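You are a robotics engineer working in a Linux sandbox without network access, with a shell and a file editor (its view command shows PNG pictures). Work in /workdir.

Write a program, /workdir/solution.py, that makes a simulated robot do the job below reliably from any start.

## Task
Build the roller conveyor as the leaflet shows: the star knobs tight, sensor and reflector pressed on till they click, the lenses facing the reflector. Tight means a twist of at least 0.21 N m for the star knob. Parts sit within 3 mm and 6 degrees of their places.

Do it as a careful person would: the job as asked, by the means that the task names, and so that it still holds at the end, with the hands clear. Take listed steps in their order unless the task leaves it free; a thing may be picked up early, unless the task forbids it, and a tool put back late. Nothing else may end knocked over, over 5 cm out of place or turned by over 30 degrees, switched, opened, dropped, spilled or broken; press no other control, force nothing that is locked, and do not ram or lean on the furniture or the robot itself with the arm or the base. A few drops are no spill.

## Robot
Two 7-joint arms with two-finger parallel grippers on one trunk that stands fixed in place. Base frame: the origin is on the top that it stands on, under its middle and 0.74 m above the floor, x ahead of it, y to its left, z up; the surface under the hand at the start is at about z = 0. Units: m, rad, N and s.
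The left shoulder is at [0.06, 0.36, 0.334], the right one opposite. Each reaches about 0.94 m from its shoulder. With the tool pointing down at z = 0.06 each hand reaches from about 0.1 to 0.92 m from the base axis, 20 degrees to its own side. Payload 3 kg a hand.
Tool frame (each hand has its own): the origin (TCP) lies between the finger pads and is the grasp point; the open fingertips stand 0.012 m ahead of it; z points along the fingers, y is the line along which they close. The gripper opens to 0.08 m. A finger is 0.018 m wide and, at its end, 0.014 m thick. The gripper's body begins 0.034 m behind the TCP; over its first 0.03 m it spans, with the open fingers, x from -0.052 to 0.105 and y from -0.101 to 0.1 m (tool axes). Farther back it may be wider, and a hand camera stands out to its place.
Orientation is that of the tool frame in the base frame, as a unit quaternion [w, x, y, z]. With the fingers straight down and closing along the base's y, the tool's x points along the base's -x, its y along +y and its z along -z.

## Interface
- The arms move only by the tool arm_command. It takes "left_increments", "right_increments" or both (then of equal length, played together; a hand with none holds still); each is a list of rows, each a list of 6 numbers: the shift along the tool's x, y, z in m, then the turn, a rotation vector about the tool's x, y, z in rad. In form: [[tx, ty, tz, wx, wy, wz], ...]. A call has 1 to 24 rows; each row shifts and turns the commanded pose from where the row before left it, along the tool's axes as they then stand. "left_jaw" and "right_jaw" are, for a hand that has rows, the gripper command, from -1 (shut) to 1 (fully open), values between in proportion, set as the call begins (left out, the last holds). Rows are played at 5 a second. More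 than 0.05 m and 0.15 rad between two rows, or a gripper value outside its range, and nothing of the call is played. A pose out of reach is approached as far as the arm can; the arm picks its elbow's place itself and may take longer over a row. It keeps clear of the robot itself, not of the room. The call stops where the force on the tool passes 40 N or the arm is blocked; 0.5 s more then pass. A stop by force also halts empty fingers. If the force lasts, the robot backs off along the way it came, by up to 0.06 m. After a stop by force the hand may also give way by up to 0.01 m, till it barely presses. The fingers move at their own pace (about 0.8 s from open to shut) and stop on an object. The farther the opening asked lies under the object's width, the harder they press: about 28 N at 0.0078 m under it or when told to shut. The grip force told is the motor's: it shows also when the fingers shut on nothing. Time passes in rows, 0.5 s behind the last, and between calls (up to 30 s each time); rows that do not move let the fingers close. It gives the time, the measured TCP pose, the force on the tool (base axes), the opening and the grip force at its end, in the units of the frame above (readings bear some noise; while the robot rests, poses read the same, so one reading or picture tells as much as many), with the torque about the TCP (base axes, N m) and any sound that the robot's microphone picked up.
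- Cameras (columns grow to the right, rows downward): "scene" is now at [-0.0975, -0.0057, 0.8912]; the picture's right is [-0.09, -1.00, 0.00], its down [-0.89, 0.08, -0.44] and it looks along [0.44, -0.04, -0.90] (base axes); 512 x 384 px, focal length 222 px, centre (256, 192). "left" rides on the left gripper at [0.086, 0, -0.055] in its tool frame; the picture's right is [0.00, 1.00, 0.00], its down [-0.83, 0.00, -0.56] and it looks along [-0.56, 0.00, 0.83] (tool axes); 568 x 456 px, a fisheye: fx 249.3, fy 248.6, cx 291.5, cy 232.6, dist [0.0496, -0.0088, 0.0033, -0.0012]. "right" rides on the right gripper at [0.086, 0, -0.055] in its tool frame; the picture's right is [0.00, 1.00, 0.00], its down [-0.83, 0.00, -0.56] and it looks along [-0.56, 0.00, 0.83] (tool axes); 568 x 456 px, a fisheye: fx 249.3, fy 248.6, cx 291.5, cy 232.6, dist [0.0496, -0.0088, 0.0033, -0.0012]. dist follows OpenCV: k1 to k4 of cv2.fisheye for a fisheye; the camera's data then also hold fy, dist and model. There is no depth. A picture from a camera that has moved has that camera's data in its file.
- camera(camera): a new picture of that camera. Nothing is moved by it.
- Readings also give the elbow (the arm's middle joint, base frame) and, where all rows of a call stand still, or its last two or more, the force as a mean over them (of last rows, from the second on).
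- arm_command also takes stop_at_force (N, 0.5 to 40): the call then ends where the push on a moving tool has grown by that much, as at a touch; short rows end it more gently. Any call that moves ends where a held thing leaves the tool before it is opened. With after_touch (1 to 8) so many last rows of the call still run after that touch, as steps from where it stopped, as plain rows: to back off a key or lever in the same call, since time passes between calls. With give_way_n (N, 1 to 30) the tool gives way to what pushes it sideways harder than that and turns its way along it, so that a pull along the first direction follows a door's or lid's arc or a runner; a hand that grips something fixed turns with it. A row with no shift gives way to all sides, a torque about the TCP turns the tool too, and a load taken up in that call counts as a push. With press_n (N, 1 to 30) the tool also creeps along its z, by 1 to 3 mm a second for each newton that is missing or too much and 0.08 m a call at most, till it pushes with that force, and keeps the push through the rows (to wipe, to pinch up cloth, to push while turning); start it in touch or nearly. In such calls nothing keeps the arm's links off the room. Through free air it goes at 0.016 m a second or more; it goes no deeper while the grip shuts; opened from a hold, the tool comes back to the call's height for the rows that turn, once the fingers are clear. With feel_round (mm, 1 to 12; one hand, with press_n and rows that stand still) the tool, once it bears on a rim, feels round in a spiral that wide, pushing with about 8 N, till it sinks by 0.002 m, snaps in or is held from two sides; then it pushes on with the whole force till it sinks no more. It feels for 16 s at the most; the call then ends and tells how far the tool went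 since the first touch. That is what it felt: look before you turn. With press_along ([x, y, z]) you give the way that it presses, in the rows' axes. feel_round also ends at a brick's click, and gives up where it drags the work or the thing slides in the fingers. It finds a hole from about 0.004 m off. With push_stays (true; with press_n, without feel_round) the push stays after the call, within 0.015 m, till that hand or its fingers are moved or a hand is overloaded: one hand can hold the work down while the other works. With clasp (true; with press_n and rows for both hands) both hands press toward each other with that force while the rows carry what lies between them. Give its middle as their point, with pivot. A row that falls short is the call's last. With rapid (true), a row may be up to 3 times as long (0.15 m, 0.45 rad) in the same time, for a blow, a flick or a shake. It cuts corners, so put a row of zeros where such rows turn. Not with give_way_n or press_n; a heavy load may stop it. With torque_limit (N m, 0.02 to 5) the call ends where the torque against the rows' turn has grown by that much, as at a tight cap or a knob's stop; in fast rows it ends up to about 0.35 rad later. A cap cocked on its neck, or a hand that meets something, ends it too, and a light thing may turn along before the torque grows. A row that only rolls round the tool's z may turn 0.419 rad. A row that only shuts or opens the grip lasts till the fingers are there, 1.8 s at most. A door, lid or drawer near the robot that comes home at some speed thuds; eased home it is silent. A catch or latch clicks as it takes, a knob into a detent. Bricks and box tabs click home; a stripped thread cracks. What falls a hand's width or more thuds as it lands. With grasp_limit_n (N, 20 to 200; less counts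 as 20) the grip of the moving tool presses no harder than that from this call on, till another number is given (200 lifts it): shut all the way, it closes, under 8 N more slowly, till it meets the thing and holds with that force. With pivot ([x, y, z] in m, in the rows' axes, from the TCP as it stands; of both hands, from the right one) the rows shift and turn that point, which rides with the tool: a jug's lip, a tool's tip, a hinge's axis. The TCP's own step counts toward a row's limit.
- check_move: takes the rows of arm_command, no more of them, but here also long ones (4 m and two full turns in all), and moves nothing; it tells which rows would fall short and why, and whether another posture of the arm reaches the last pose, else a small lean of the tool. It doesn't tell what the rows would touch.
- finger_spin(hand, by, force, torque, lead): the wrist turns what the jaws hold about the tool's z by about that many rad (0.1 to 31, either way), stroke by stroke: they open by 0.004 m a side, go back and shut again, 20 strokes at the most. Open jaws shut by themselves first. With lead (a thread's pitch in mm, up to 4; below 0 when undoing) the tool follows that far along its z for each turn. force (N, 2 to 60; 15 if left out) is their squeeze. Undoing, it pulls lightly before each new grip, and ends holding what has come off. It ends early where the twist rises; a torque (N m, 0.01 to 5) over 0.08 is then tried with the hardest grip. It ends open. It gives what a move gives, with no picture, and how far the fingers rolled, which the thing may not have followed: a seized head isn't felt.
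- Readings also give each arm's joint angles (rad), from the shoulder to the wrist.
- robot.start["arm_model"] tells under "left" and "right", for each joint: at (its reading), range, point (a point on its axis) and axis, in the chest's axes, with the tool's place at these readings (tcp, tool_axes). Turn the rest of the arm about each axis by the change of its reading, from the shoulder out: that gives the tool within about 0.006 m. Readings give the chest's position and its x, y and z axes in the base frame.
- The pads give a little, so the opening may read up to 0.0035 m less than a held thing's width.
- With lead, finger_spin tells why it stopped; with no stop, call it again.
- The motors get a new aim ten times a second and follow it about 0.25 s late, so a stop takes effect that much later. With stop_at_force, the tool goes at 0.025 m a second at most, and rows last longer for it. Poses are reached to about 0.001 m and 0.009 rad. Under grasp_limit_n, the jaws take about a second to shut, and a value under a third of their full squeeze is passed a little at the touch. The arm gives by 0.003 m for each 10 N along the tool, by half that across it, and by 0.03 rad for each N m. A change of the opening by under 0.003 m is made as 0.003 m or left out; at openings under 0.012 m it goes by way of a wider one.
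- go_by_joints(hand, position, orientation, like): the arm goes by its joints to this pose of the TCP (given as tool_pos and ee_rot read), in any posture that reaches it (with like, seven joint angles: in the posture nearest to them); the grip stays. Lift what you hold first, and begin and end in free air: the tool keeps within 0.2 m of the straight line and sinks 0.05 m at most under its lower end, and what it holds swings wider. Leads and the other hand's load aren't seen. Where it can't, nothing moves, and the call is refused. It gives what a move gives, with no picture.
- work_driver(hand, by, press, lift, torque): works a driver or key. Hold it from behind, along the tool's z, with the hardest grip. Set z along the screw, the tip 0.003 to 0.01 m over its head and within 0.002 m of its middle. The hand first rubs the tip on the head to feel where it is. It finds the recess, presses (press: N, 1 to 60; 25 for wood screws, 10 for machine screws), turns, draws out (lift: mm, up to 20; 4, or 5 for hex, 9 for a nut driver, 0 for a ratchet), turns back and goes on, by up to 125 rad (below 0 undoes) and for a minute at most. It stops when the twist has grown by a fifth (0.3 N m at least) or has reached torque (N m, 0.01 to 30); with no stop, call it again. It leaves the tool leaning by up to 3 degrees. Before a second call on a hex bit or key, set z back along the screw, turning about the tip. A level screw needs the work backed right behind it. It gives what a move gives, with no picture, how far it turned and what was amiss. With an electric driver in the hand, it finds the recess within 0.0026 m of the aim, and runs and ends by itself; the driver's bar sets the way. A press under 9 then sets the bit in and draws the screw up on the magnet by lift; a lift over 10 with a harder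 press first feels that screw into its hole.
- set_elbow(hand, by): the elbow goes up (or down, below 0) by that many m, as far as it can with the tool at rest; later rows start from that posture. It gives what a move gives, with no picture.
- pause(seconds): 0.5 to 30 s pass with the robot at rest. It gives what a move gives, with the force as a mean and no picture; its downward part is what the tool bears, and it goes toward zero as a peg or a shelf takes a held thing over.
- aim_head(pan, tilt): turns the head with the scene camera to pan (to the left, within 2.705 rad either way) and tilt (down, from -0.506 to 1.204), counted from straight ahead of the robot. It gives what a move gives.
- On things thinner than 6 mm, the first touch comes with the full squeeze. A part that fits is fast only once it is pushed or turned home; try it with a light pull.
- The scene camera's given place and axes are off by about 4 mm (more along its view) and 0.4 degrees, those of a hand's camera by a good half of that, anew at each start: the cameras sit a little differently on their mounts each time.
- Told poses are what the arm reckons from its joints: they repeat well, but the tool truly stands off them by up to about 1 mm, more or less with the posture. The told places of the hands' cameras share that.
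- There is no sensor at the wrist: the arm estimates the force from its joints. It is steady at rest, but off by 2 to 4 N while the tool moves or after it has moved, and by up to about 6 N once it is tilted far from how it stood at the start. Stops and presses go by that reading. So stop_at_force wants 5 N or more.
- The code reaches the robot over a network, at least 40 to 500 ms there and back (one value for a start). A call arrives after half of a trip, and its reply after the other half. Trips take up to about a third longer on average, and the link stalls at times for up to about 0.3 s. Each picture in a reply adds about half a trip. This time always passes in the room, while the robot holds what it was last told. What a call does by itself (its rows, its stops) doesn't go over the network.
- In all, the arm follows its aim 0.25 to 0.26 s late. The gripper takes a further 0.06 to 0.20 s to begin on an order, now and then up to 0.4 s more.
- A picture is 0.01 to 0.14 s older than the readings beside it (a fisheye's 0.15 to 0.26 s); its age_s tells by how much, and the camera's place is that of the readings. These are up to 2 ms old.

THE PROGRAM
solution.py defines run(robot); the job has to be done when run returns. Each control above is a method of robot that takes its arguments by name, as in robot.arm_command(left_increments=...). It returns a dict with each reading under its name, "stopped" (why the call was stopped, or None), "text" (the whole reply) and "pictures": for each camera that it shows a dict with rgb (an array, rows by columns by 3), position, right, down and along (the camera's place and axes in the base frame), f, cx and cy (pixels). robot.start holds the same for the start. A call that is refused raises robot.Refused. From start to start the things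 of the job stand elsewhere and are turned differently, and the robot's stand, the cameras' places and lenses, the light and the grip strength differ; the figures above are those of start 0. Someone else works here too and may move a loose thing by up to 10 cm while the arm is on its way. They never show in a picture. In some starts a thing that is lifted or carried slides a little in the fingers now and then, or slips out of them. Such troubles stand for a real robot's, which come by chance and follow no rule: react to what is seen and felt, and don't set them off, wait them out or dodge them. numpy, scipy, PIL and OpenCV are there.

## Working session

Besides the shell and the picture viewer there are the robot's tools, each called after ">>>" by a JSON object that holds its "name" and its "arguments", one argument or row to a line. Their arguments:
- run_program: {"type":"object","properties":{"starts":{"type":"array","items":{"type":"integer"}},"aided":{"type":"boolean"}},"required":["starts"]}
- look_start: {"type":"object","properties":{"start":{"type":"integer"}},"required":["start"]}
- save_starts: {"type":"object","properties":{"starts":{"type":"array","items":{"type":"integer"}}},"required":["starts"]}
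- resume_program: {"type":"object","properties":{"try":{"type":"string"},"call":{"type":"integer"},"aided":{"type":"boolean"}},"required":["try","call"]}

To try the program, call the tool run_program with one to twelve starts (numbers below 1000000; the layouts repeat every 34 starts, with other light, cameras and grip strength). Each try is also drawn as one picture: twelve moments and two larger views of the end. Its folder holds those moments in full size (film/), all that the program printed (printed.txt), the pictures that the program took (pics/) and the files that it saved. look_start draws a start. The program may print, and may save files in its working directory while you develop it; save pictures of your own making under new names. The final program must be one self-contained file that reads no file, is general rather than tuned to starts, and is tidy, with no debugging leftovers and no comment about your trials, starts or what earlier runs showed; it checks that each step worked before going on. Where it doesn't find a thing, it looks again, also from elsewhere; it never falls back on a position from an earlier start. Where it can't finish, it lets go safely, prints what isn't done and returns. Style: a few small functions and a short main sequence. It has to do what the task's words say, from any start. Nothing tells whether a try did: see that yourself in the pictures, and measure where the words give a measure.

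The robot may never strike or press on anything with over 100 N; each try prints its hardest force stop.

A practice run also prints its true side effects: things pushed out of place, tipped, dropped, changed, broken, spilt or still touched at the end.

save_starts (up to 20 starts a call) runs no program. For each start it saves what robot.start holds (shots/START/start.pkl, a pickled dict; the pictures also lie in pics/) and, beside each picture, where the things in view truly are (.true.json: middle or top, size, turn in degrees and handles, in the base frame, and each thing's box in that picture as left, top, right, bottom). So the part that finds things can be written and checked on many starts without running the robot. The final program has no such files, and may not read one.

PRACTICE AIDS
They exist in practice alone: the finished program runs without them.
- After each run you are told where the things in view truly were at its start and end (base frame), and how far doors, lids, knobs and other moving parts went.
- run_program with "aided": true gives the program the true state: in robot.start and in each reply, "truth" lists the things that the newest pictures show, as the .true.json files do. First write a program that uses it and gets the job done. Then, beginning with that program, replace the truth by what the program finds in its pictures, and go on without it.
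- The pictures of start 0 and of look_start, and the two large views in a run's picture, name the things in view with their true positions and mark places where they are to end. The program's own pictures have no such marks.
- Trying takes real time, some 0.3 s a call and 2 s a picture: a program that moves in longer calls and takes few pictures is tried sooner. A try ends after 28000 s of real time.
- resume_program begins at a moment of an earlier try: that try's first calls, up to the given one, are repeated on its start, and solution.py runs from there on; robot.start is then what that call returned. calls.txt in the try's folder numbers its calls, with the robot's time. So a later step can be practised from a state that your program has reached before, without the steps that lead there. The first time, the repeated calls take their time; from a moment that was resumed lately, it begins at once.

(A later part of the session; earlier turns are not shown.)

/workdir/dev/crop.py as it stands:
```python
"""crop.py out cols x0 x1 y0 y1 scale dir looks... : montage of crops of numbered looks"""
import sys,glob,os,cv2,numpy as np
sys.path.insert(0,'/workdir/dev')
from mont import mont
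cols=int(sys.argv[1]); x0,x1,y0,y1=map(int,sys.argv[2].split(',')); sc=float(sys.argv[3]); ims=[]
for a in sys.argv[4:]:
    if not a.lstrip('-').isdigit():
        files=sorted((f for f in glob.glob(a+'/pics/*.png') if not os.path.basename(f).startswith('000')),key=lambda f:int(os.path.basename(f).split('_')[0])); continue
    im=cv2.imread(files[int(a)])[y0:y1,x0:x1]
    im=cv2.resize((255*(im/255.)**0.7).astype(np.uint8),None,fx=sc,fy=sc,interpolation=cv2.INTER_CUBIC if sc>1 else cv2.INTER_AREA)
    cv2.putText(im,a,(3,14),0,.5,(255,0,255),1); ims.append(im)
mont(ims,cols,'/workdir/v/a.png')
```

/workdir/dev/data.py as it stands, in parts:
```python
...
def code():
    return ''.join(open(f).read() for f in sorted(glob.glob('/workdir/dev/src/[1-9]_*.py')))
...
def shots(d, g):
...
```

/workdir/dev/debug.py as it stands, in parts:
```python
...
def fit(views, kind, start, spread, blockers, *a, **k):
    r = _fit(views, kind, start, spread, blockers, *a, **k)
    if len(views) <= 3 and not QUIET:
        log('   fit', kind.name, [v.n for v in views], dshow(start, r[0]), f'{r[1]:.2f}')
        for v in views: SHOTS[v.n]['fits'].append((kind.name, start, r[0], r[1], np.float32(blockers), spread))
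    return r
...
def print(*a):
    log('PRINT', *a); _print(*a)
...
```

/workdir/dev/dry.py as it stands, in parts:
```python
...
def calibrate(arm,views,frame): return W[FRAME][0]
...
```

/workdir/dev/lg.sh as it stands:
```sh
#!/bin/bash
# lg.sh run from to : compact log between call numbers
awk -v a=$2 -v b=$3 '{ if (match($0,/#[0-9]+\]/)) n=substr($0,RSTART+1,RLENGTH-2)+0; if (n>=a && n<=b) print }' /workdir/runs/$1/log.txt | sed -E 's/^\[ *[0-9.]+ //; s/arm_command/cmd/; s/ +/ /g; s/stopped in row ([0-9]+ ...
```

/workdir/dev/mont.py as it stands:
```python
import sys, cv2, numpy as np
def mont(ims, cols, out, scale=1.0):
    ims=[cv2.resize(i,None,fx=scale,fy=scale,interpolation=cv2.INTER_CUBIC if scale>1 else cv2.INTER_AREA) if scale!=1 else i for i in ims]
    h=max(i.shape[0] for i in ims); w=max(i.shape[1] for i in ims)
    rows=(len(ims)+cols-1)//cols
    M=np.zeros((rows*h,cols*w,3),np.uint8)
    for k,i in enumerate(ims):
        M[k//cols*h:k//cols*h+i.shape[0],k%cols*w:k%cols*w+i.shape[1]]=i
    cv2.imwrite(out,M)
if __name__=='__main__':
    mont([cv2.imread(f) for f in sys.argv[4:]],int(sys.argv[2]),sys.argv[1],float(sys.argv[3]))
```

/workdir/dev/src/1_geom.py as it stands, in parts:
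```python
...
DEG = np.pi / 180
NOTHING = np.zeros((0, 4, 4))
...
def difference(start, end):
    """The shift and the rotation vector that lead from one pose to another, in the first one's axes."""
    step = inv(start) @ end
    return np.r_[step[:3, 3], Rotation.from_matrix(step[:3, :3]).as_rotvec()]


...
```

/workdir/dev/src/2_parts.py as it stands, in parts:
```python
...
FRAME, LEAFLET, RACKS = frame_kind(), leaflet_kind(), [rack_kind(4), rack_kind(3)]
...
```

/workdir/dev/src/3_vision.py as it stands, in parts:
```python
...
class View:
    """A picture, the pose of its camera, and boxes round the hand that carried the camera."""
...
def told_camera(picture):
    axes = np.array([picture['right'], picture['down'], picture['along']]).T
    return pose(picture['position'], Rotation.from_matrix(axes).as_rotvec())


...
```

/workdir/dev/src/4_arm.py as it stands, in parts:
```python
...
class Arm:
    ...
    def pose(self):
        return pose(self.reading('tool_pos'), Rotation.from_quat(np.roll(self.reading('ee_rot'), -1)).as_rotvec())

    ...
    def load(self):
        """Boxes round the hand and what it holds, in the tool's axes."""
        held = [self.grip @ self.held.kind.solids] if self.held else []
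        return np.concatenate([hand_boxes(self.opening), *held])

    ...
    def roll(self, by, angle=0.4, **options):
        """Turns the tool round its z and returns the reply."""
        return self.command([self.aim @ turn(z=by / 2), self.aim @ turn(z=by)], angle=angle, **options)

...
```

View /workdir/v/a.png

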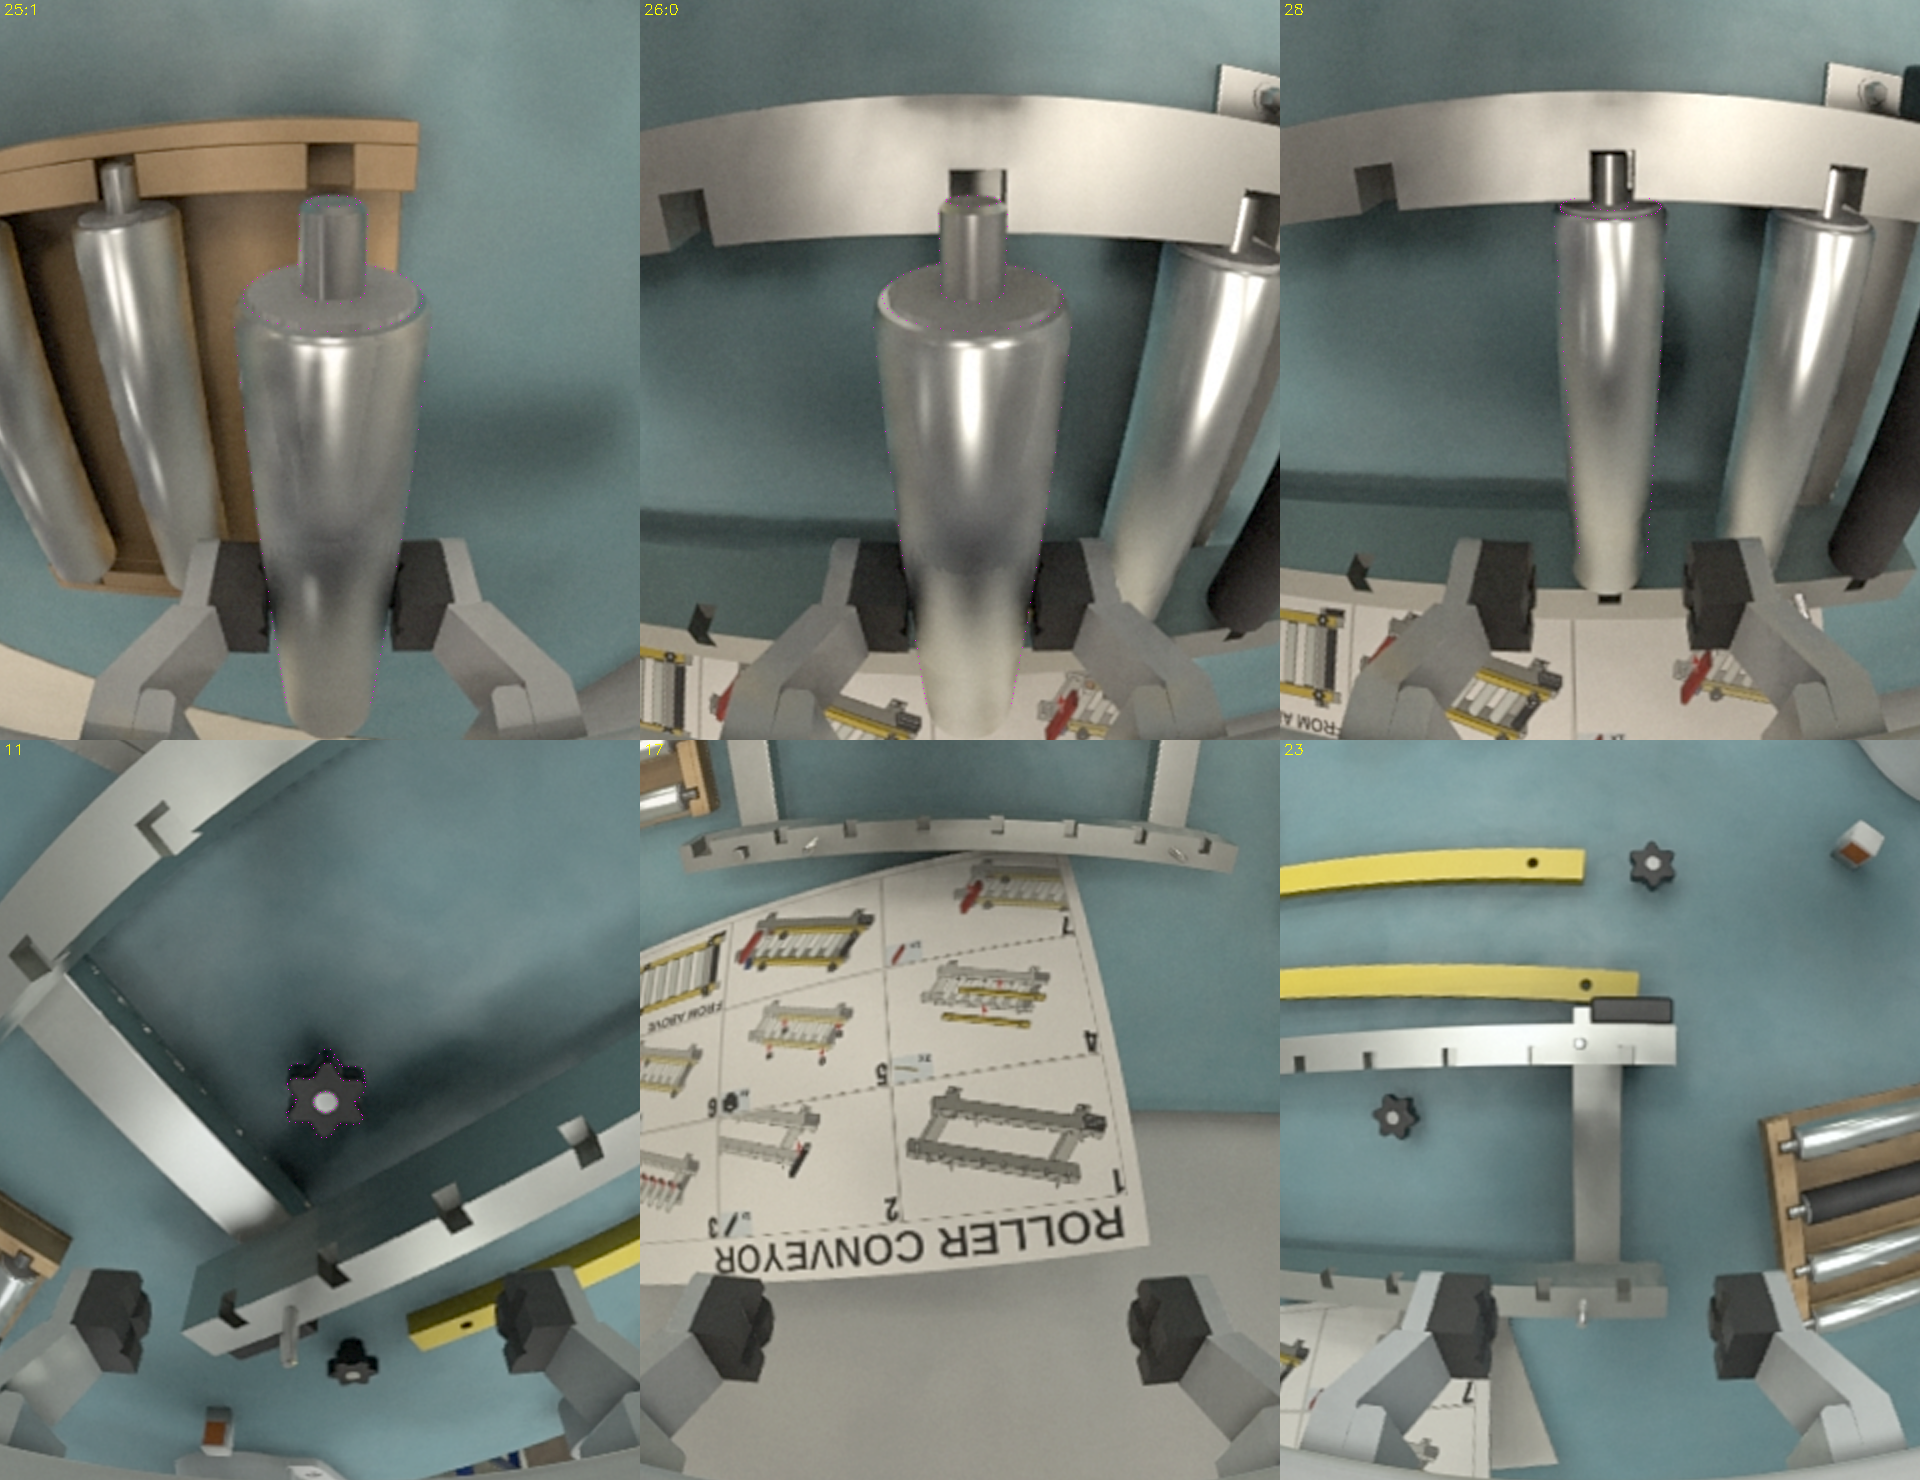

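```bash
cd /workdir && dev/lg.sh 016_start9 79 82 150; cat > /tmp/a.py <<'E'
import sys; sys.path.insert(0,'dev')
from data import *
exec(code())
np.set_printoptions(precision=1,suppress=True,linewidth=200)
S=pickle.load(open('runs/016_start25/shots.pkl','rb')); st=pickle.load(open('shots/25/start.pkl','rb'))
for n in ('left','right'):
    T=pose(st[n+'_tool_pos'],Rotation.from_quat(np.roll(st[n+'_ee_rot'],-1)).as_rotvec()); M=inv(T)@told_camera(st['pictures'][n]); print(M[:3,3]*1000,Rotation.from_matrix(M[:3,:3]).as_rotvec()/DEG)
    for k,s in enumerate(S[:32]):
        if s['name']==n:
            d=difference(s['tool'],told_camera(s['pic'])@inv(M)); print(k,d[:3]*1000,(d[3:]/DEG).round(1),end=' | ')
    print()
E
python3 /tmp/a.py; python3 dev/crop.py 2 0,568,0,456 1 runs/016_start9 12 19; dev/lg.sh 016_start25 136 146 160
```

```text
#79] cmd right 3 {right_jaw: 0.0} [376.6 -33.3 46. ] F [ 1.6 -0.1 -1.8] T 0.0 w 0.04 
#80] look right 19
#80] fit star knob [19] [ 0. -0. 0.][ 0. -0. 0.] 0.00
#81] cmd right 1 {right_jaw: 0.19999999999999996} [376.5 -33.2 46. ] F [ 1.6 -0.1 -1.8] T 0.01 w 0.0481 
#82] cmd right 3  [376. -33.3 149.4] F [ 1.2 0.2 -0.9] T -0.19 w 0.0481 
[ 85.6  -0.1 -54.9] [-26.7 -26.9  87.1]
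5 [0.2 0.3 0.3] [-0.2 -0.   0. ] | 6 [-0.   0.1  0.2] [-0.  -0.2 -0. ] | 7 [-0.2  0.3  0.3] [-0.2 -0.1 -0.1] | 8 [-0.1 -0.   0.5] [-0.1  0.  -0. ] | 9 [0.2 0.2 0.7] [-0.1  0.  -0.1] | 10 [ 0.  -0.   0.5] [-0.1 -0.1 -0.1] | 11 [ 0.   0.3 -0.1] [-0.2 -0.1 -0. ] | 12 [-0.3  0.2  0. ] [-0.  -0.1 -0. ] | 13 [-0.2  0.   0.4] [-0.2 -0.2 -0.1] | 14 [ 0.1 -0.1 -0. ] [-0.1  0.1 -0. ] | 15 [ 0.2 -0.   0.3] [-0.  0. -0.] | 16 [-0.1 -0.2  0.3] [-0.1  0.  -0.1] | 17 [-0.5  0.2  0.2] [-0.1 -0.1  0. ] | 18 [ 0.1  0.2 -0. ] [-0.1 -0.1 -0. ] | 19 [-0.2  0.4  0.3] [-0.2 -0.1 -0. ] | 20 [-0.1  0.2  0.3] [-0.1 -0.1 -0.1] | 21 [0.  0.  0.4] [-0.1 -0.  -0.1] | 22 [ 0.  -0.   0.5] [-0.   0.1  0.1] | 31 [0.1 0.  0.1] [-0.1 -0.1  0. ] | 
[ 85.3  -0.9 -55. ] [-26.7 -26.8  87. ]
0 [ 0.  -0.3 -0. ] [-0.  -0.1  0.2] | 1 [ 0.2 -0.4  0.1] [-0.  -0.1  0.1] | 2 [1.3 0.3 0. ] [-0.1  0.1  0.1] | 3 [0.1 0.2 0.1] [-0.1  0.   0.1] | 4 [-0.7  1.   0.1] [-0.1 -0.1  0.1] | 23 [-0.7  0.8 -0.1] [-0.1 -0.2  0. ] | 24 [-0.5  0.5 -0.1] [-0.1 -0.1  0.1] | 25 [-0.5  0.7 -0. ] [-0.  -0.1  0.1] | 26 [-0.2 -0.5  0.3] [-0. -0.  0.] | 27 [ 0.  -0.3  0. ] [-0.1 -0.   0. ] | 28 [-0.1 -0.2  0.2] [-0.  -0.1 -0. ] | 29 [0.  0.1 0.3] [-0.  -0.1  0.1] | 30 [ 0.2 -0.4 -0.3] [-0. -0.  0.] | 
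#136] cmd left 2  [404.6 117.1 150.7] F [ 0.7 1.3 -0.8] T -0.06 w 0.0323 
#138] cmd left 14  [350.7 419.3 279.7] F [ 0.6 0.2 -0.3] T 0.05 w 0.0323 
#139] look left 38
#141] cmd left 12  [389.8 100. 239.3] F [-0.2 -0.6 -0.3] T -0.05 w 0.0323 
#142] look left 39
#144] cmd left 22  [360.9 720.1 380. ] F [-0.9 -0.2 -0.6] T -0.03 w 0.0323 
#146] cmd right 18  [ 355.6 -219.5 279. ] F [ 0.4 -0.1 -0.4] T 0.03 w 0.0394 
```

View /workdir/v/a.png

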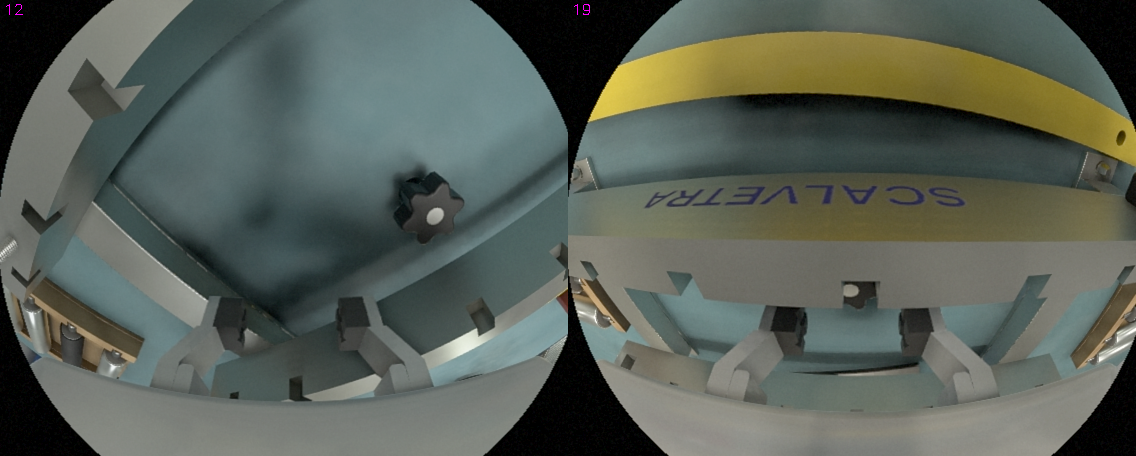

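```bash
cd /workdir && cat > /tmp/a.py <<'E'
import sys; sys.path.insert(0,'dev')
from data import *
exec(code())
np.set_printoptions(precision=2,suppress=True,linewidth=200)
Ms=[]
for s in range(34):
    st=pickle.load(open(f'shots/{s}/start.pkl','rb'))
    for n in ('left','right'):
        T=pose(st[n+'_tool_pos'],Rotation.from_quat(np.roll(st[n+'_ee_rot'],-1)).as_rotvec()); M=inv(T)@told_camera(st['pictures'][n]); Ms.append(np.r_[M[:3,3]*1000,Rotation.from_matrix(M[:3,:3]).as_rotvec()/DEG])
Ms=np.array(Ms); print(Ms.mean(0),Ms.std(0))
class A: name='x'
for s in (5,9,16,25):
    V,st=shots(f'runs/016_start{s}',globals()); F=st['things'][0][2]
    S=pickle.load(open(f'runs/016_start{s}/shots.pkl','rb'))
    for ix in (range(5),range(5,10)):
        name=S[ix[0]]['name']
        allM=np.array([difference(np.eye(4),inv(x['tool'])@told_camera(x['pic'])) for x in S if x['name']==name]); m=allM.mean(0); M=pose(m[:3],m[3:])
        out=[]
        for mode in (0,1):
            vs=[View(V[i].lens,told_camera(V[i].lens) if mode==0 else V[i].tool@M,V[i].hand) for i in ix]
            a=A(); f=calibrate(a,vs,F)
            res=np.array([difference(f,fit([v],FRAME,f,(1.5,1.5,.7,.15,.15,.25),NOTHING)[0])[:3]*1000 for v in vs])
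            out.append(f'{f[:3,3]*1000} rms {np.sqrt((res**2).mean(0))} mount {a.mount[:3,3]*1000}')
        print(s,name,m[:3]*1000,allM.std(0)[:3]*1000,'\n   cam ',out[0],'\n   tool',out[1])
E
python3 /tmp/a.py;  dev/lg.sh 016_start25 150 175 160 | grep -v "find\|look"
```

```text
[ 85.64   0.11 -54.7  -26.8  -26.81  87.07] [0.64 0.64 0.21 0.08 0.05 0.06]
5 right [ 85.01   0.07 -54.86] [0.45 0.64 0.26] 
   cam  [407.86 -56.62  59.82] rms [0.05 0.18 0.22] mount [1.37 0.21 2.2 ] 
   tool [406.74 -56.64  59.94] rms [0.03 0.19 0.14] mount [ 1.33 -0.36  1.83]
5 left [ 85.55  -0.01 -54.55] [0.15 0.24 0.21] 
   cam  [407.29 -56.7   59.46] rms [0.06 0.16 0.11] mount [-0.38 -1.24  2.67] 
   tool [407.01 -56.9   59.82] rms [0.05 0.21 0.14] mount [-0.83 -1.19  2.36]
9 right [ 85.38   1.16 -54.86] [0.52 0.35 0.25] 
   cam  [407.54 -55.78  60.68] rms [0.04 0.13 0.11] mount [3.16 0.89 0.94] 
   tool [407.12 -57.    60.12] rms [0.05 0.12 0.17] mount [2.04 0.35 1.29]
9 left [ 85.53   0.17 -54.57] [0.11 0.17 0.18] 
   cam  [406.57 -57.08  60.36] rms [0.03 0.12 0.11] mount [ 0.29  1.42 -3.28] 
   tool [407.32 -56.81  59.85] rms [0.05 0.08 0.22] mount [-0.03  0.92 -2.73]
16 right [ 85.3    0.8  -55.01] [0.96 0.72 0.27] 
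   cam  [407.36  44.47  59.75] rms [0.1  0.13 0.27] mount [ 0.36  1.63 -3.42] 
   tool [406.52  43.42  60.25] rms [0.09 0.1  0.09] mount [-0.17  1.31 -3.91]
16 left [ 85.5   -0.01 -54.57] [0.15 0.27 0.16] 
   cam  [406.98  43.4   59.83] rms [0.09 0.22 0.2 ] mount [1.34 0.83 1.69] 
   tool [406.6   43.42  59.7 ] rms [0.08 0.25 0.22] mount [1.46 0.36 1.59]
25 right [ 85.3   -0.73 -54.82] [0.42 0.46 0.18] 
   cam  [407.76  43.06  61.13] rms [0.05 0.58 0.68] mount [-1.26  1.13  1.88] 
   tool [407.37  44.14  61.35] rms [0.06 0.74 0.61] mount [-0.07  0.43  1.44]
25 left [ 85.67  -0.11 -54.6 ] [0.16 0.18 0.18] 
   cam  [406.25  43.54  60.18] rms [0.05 0.34 0.19] mount [-0.14  0.52 -2.15] 
   tool [406.06  43.95  60.93] rms [0.09 0.5  0.17] mount [-0.04  0.54 -2.76]
#150] cmd right 5  [ 380.3 -280.1 280.3] F [-0.6 1.7 0.3] T 0.28 w 0.0474 
#153] cmd right 13  [419.9 40.4 240.3] F [ 0.3 -0.5 0.6] T 0.09 w 0.0474 
#156] cmd right 24  [ 359. -719.9 379.1] F [ 1.2 1.3 -0.1] T -0.04 w 0.0474 
#157] cmd right 2  [ 359.2 -719.5 379.3] F [1.1 1.1 0. ] T -0.04 w 0.0474 
#159] cmd left 15  [379.7 360.5 279.8] F [-0.4 0. 0.4] T 0.03 w 0.0323 
#162] cmd left 12  [419.5 39.9 238.7] F [0.7 1.2 1.3] T 0.24 w 0.0323 
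#165] cmd left 12  [497. 43.5 369. ] F [-0.4 0.9 -1.4] T -0.06 w 0.0323 
#168] cmd left 24  [527. 420. 117.5] F [-0.6 -0.1 0. ] T 0.14 w 0.0323 
#169] fit steel roller [45] [-0.08 0.59 -0.3 ][-0. -0.38 0.79] 0.57
#170] cmd left 3 {left_jaw: -0.22499999999999998} [526.6 419.8 56.7] F [-0.2 0.7 -0.9] T -0.09 w 0.0323 
#171] fit steel roller [46] [ 0.5 -0.52 -0.27][-0.01 -0.54 0.18] 0.69
#171] fit steel roller [45, 46] [-0.08 0.08 0.19][ 0.07 -0.07 -0.03] 0.56
#172] cmd left 2 {saf: 12} [527.3 420.1 26.3] F [-0.6 -0.5 0.1] T 0.27 w 0.0323 
#173] cmd left 1 {left_jaw: -1.0} [527.3 420.1 26.6] F [-0.6 -0.7 0.3] T 0.16 w 0.0243 
#174] cmd left 4  [527.5 420.2 77.5] F [ 0.8 1.2 -3.3] T -0.36 w 0.0243 
#175] fit steel roller [47] [0.1 0.02 0.01][ 0. 0. -0.13] 0.60
#175] fit steel roller [47] [-0.08 0.02 0.54][ 0. -0. -0.14] 0.62
```

```bash
cd /workdir; wc -l dev/src/*; ls dev runs
```

```text
  126 dev/src/1_geom.py
  174 dev/src/2_parts.py
  167 dev/src/3_vision.py
  253 dev/src/4_arm.py
  153 dev/src/5_cell.py
  236 dev/src/6_take.py
  129 dev/src/7_fit.py
   65 dev/src/8_main.py
 1303 total
dev:
ba.pkl
ba.py
build.sh
cal.pkl
chk.py
crop.py
data.py
debug.py
dry.py
dry_extra.py
geo.py
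kin.py
leaf.pkl
lg.sh
lib0.py
m_exp1.py
m_survey.py
mont.py
ov.py
src
sub.py

runs:
003_start0
004_start0
005_start0
006_start0
006_start3
007_start21
007_start25
007_start27
007_start6
007_start7
007_start9
008_start0
008_start16
008_start5
008_start9
009_start25
009_start5
010_start25
010_start5
011_start5
012_start25
013_start25
014_start25
015_start5
016_start16
016_start25
016_start5
016_start9
```

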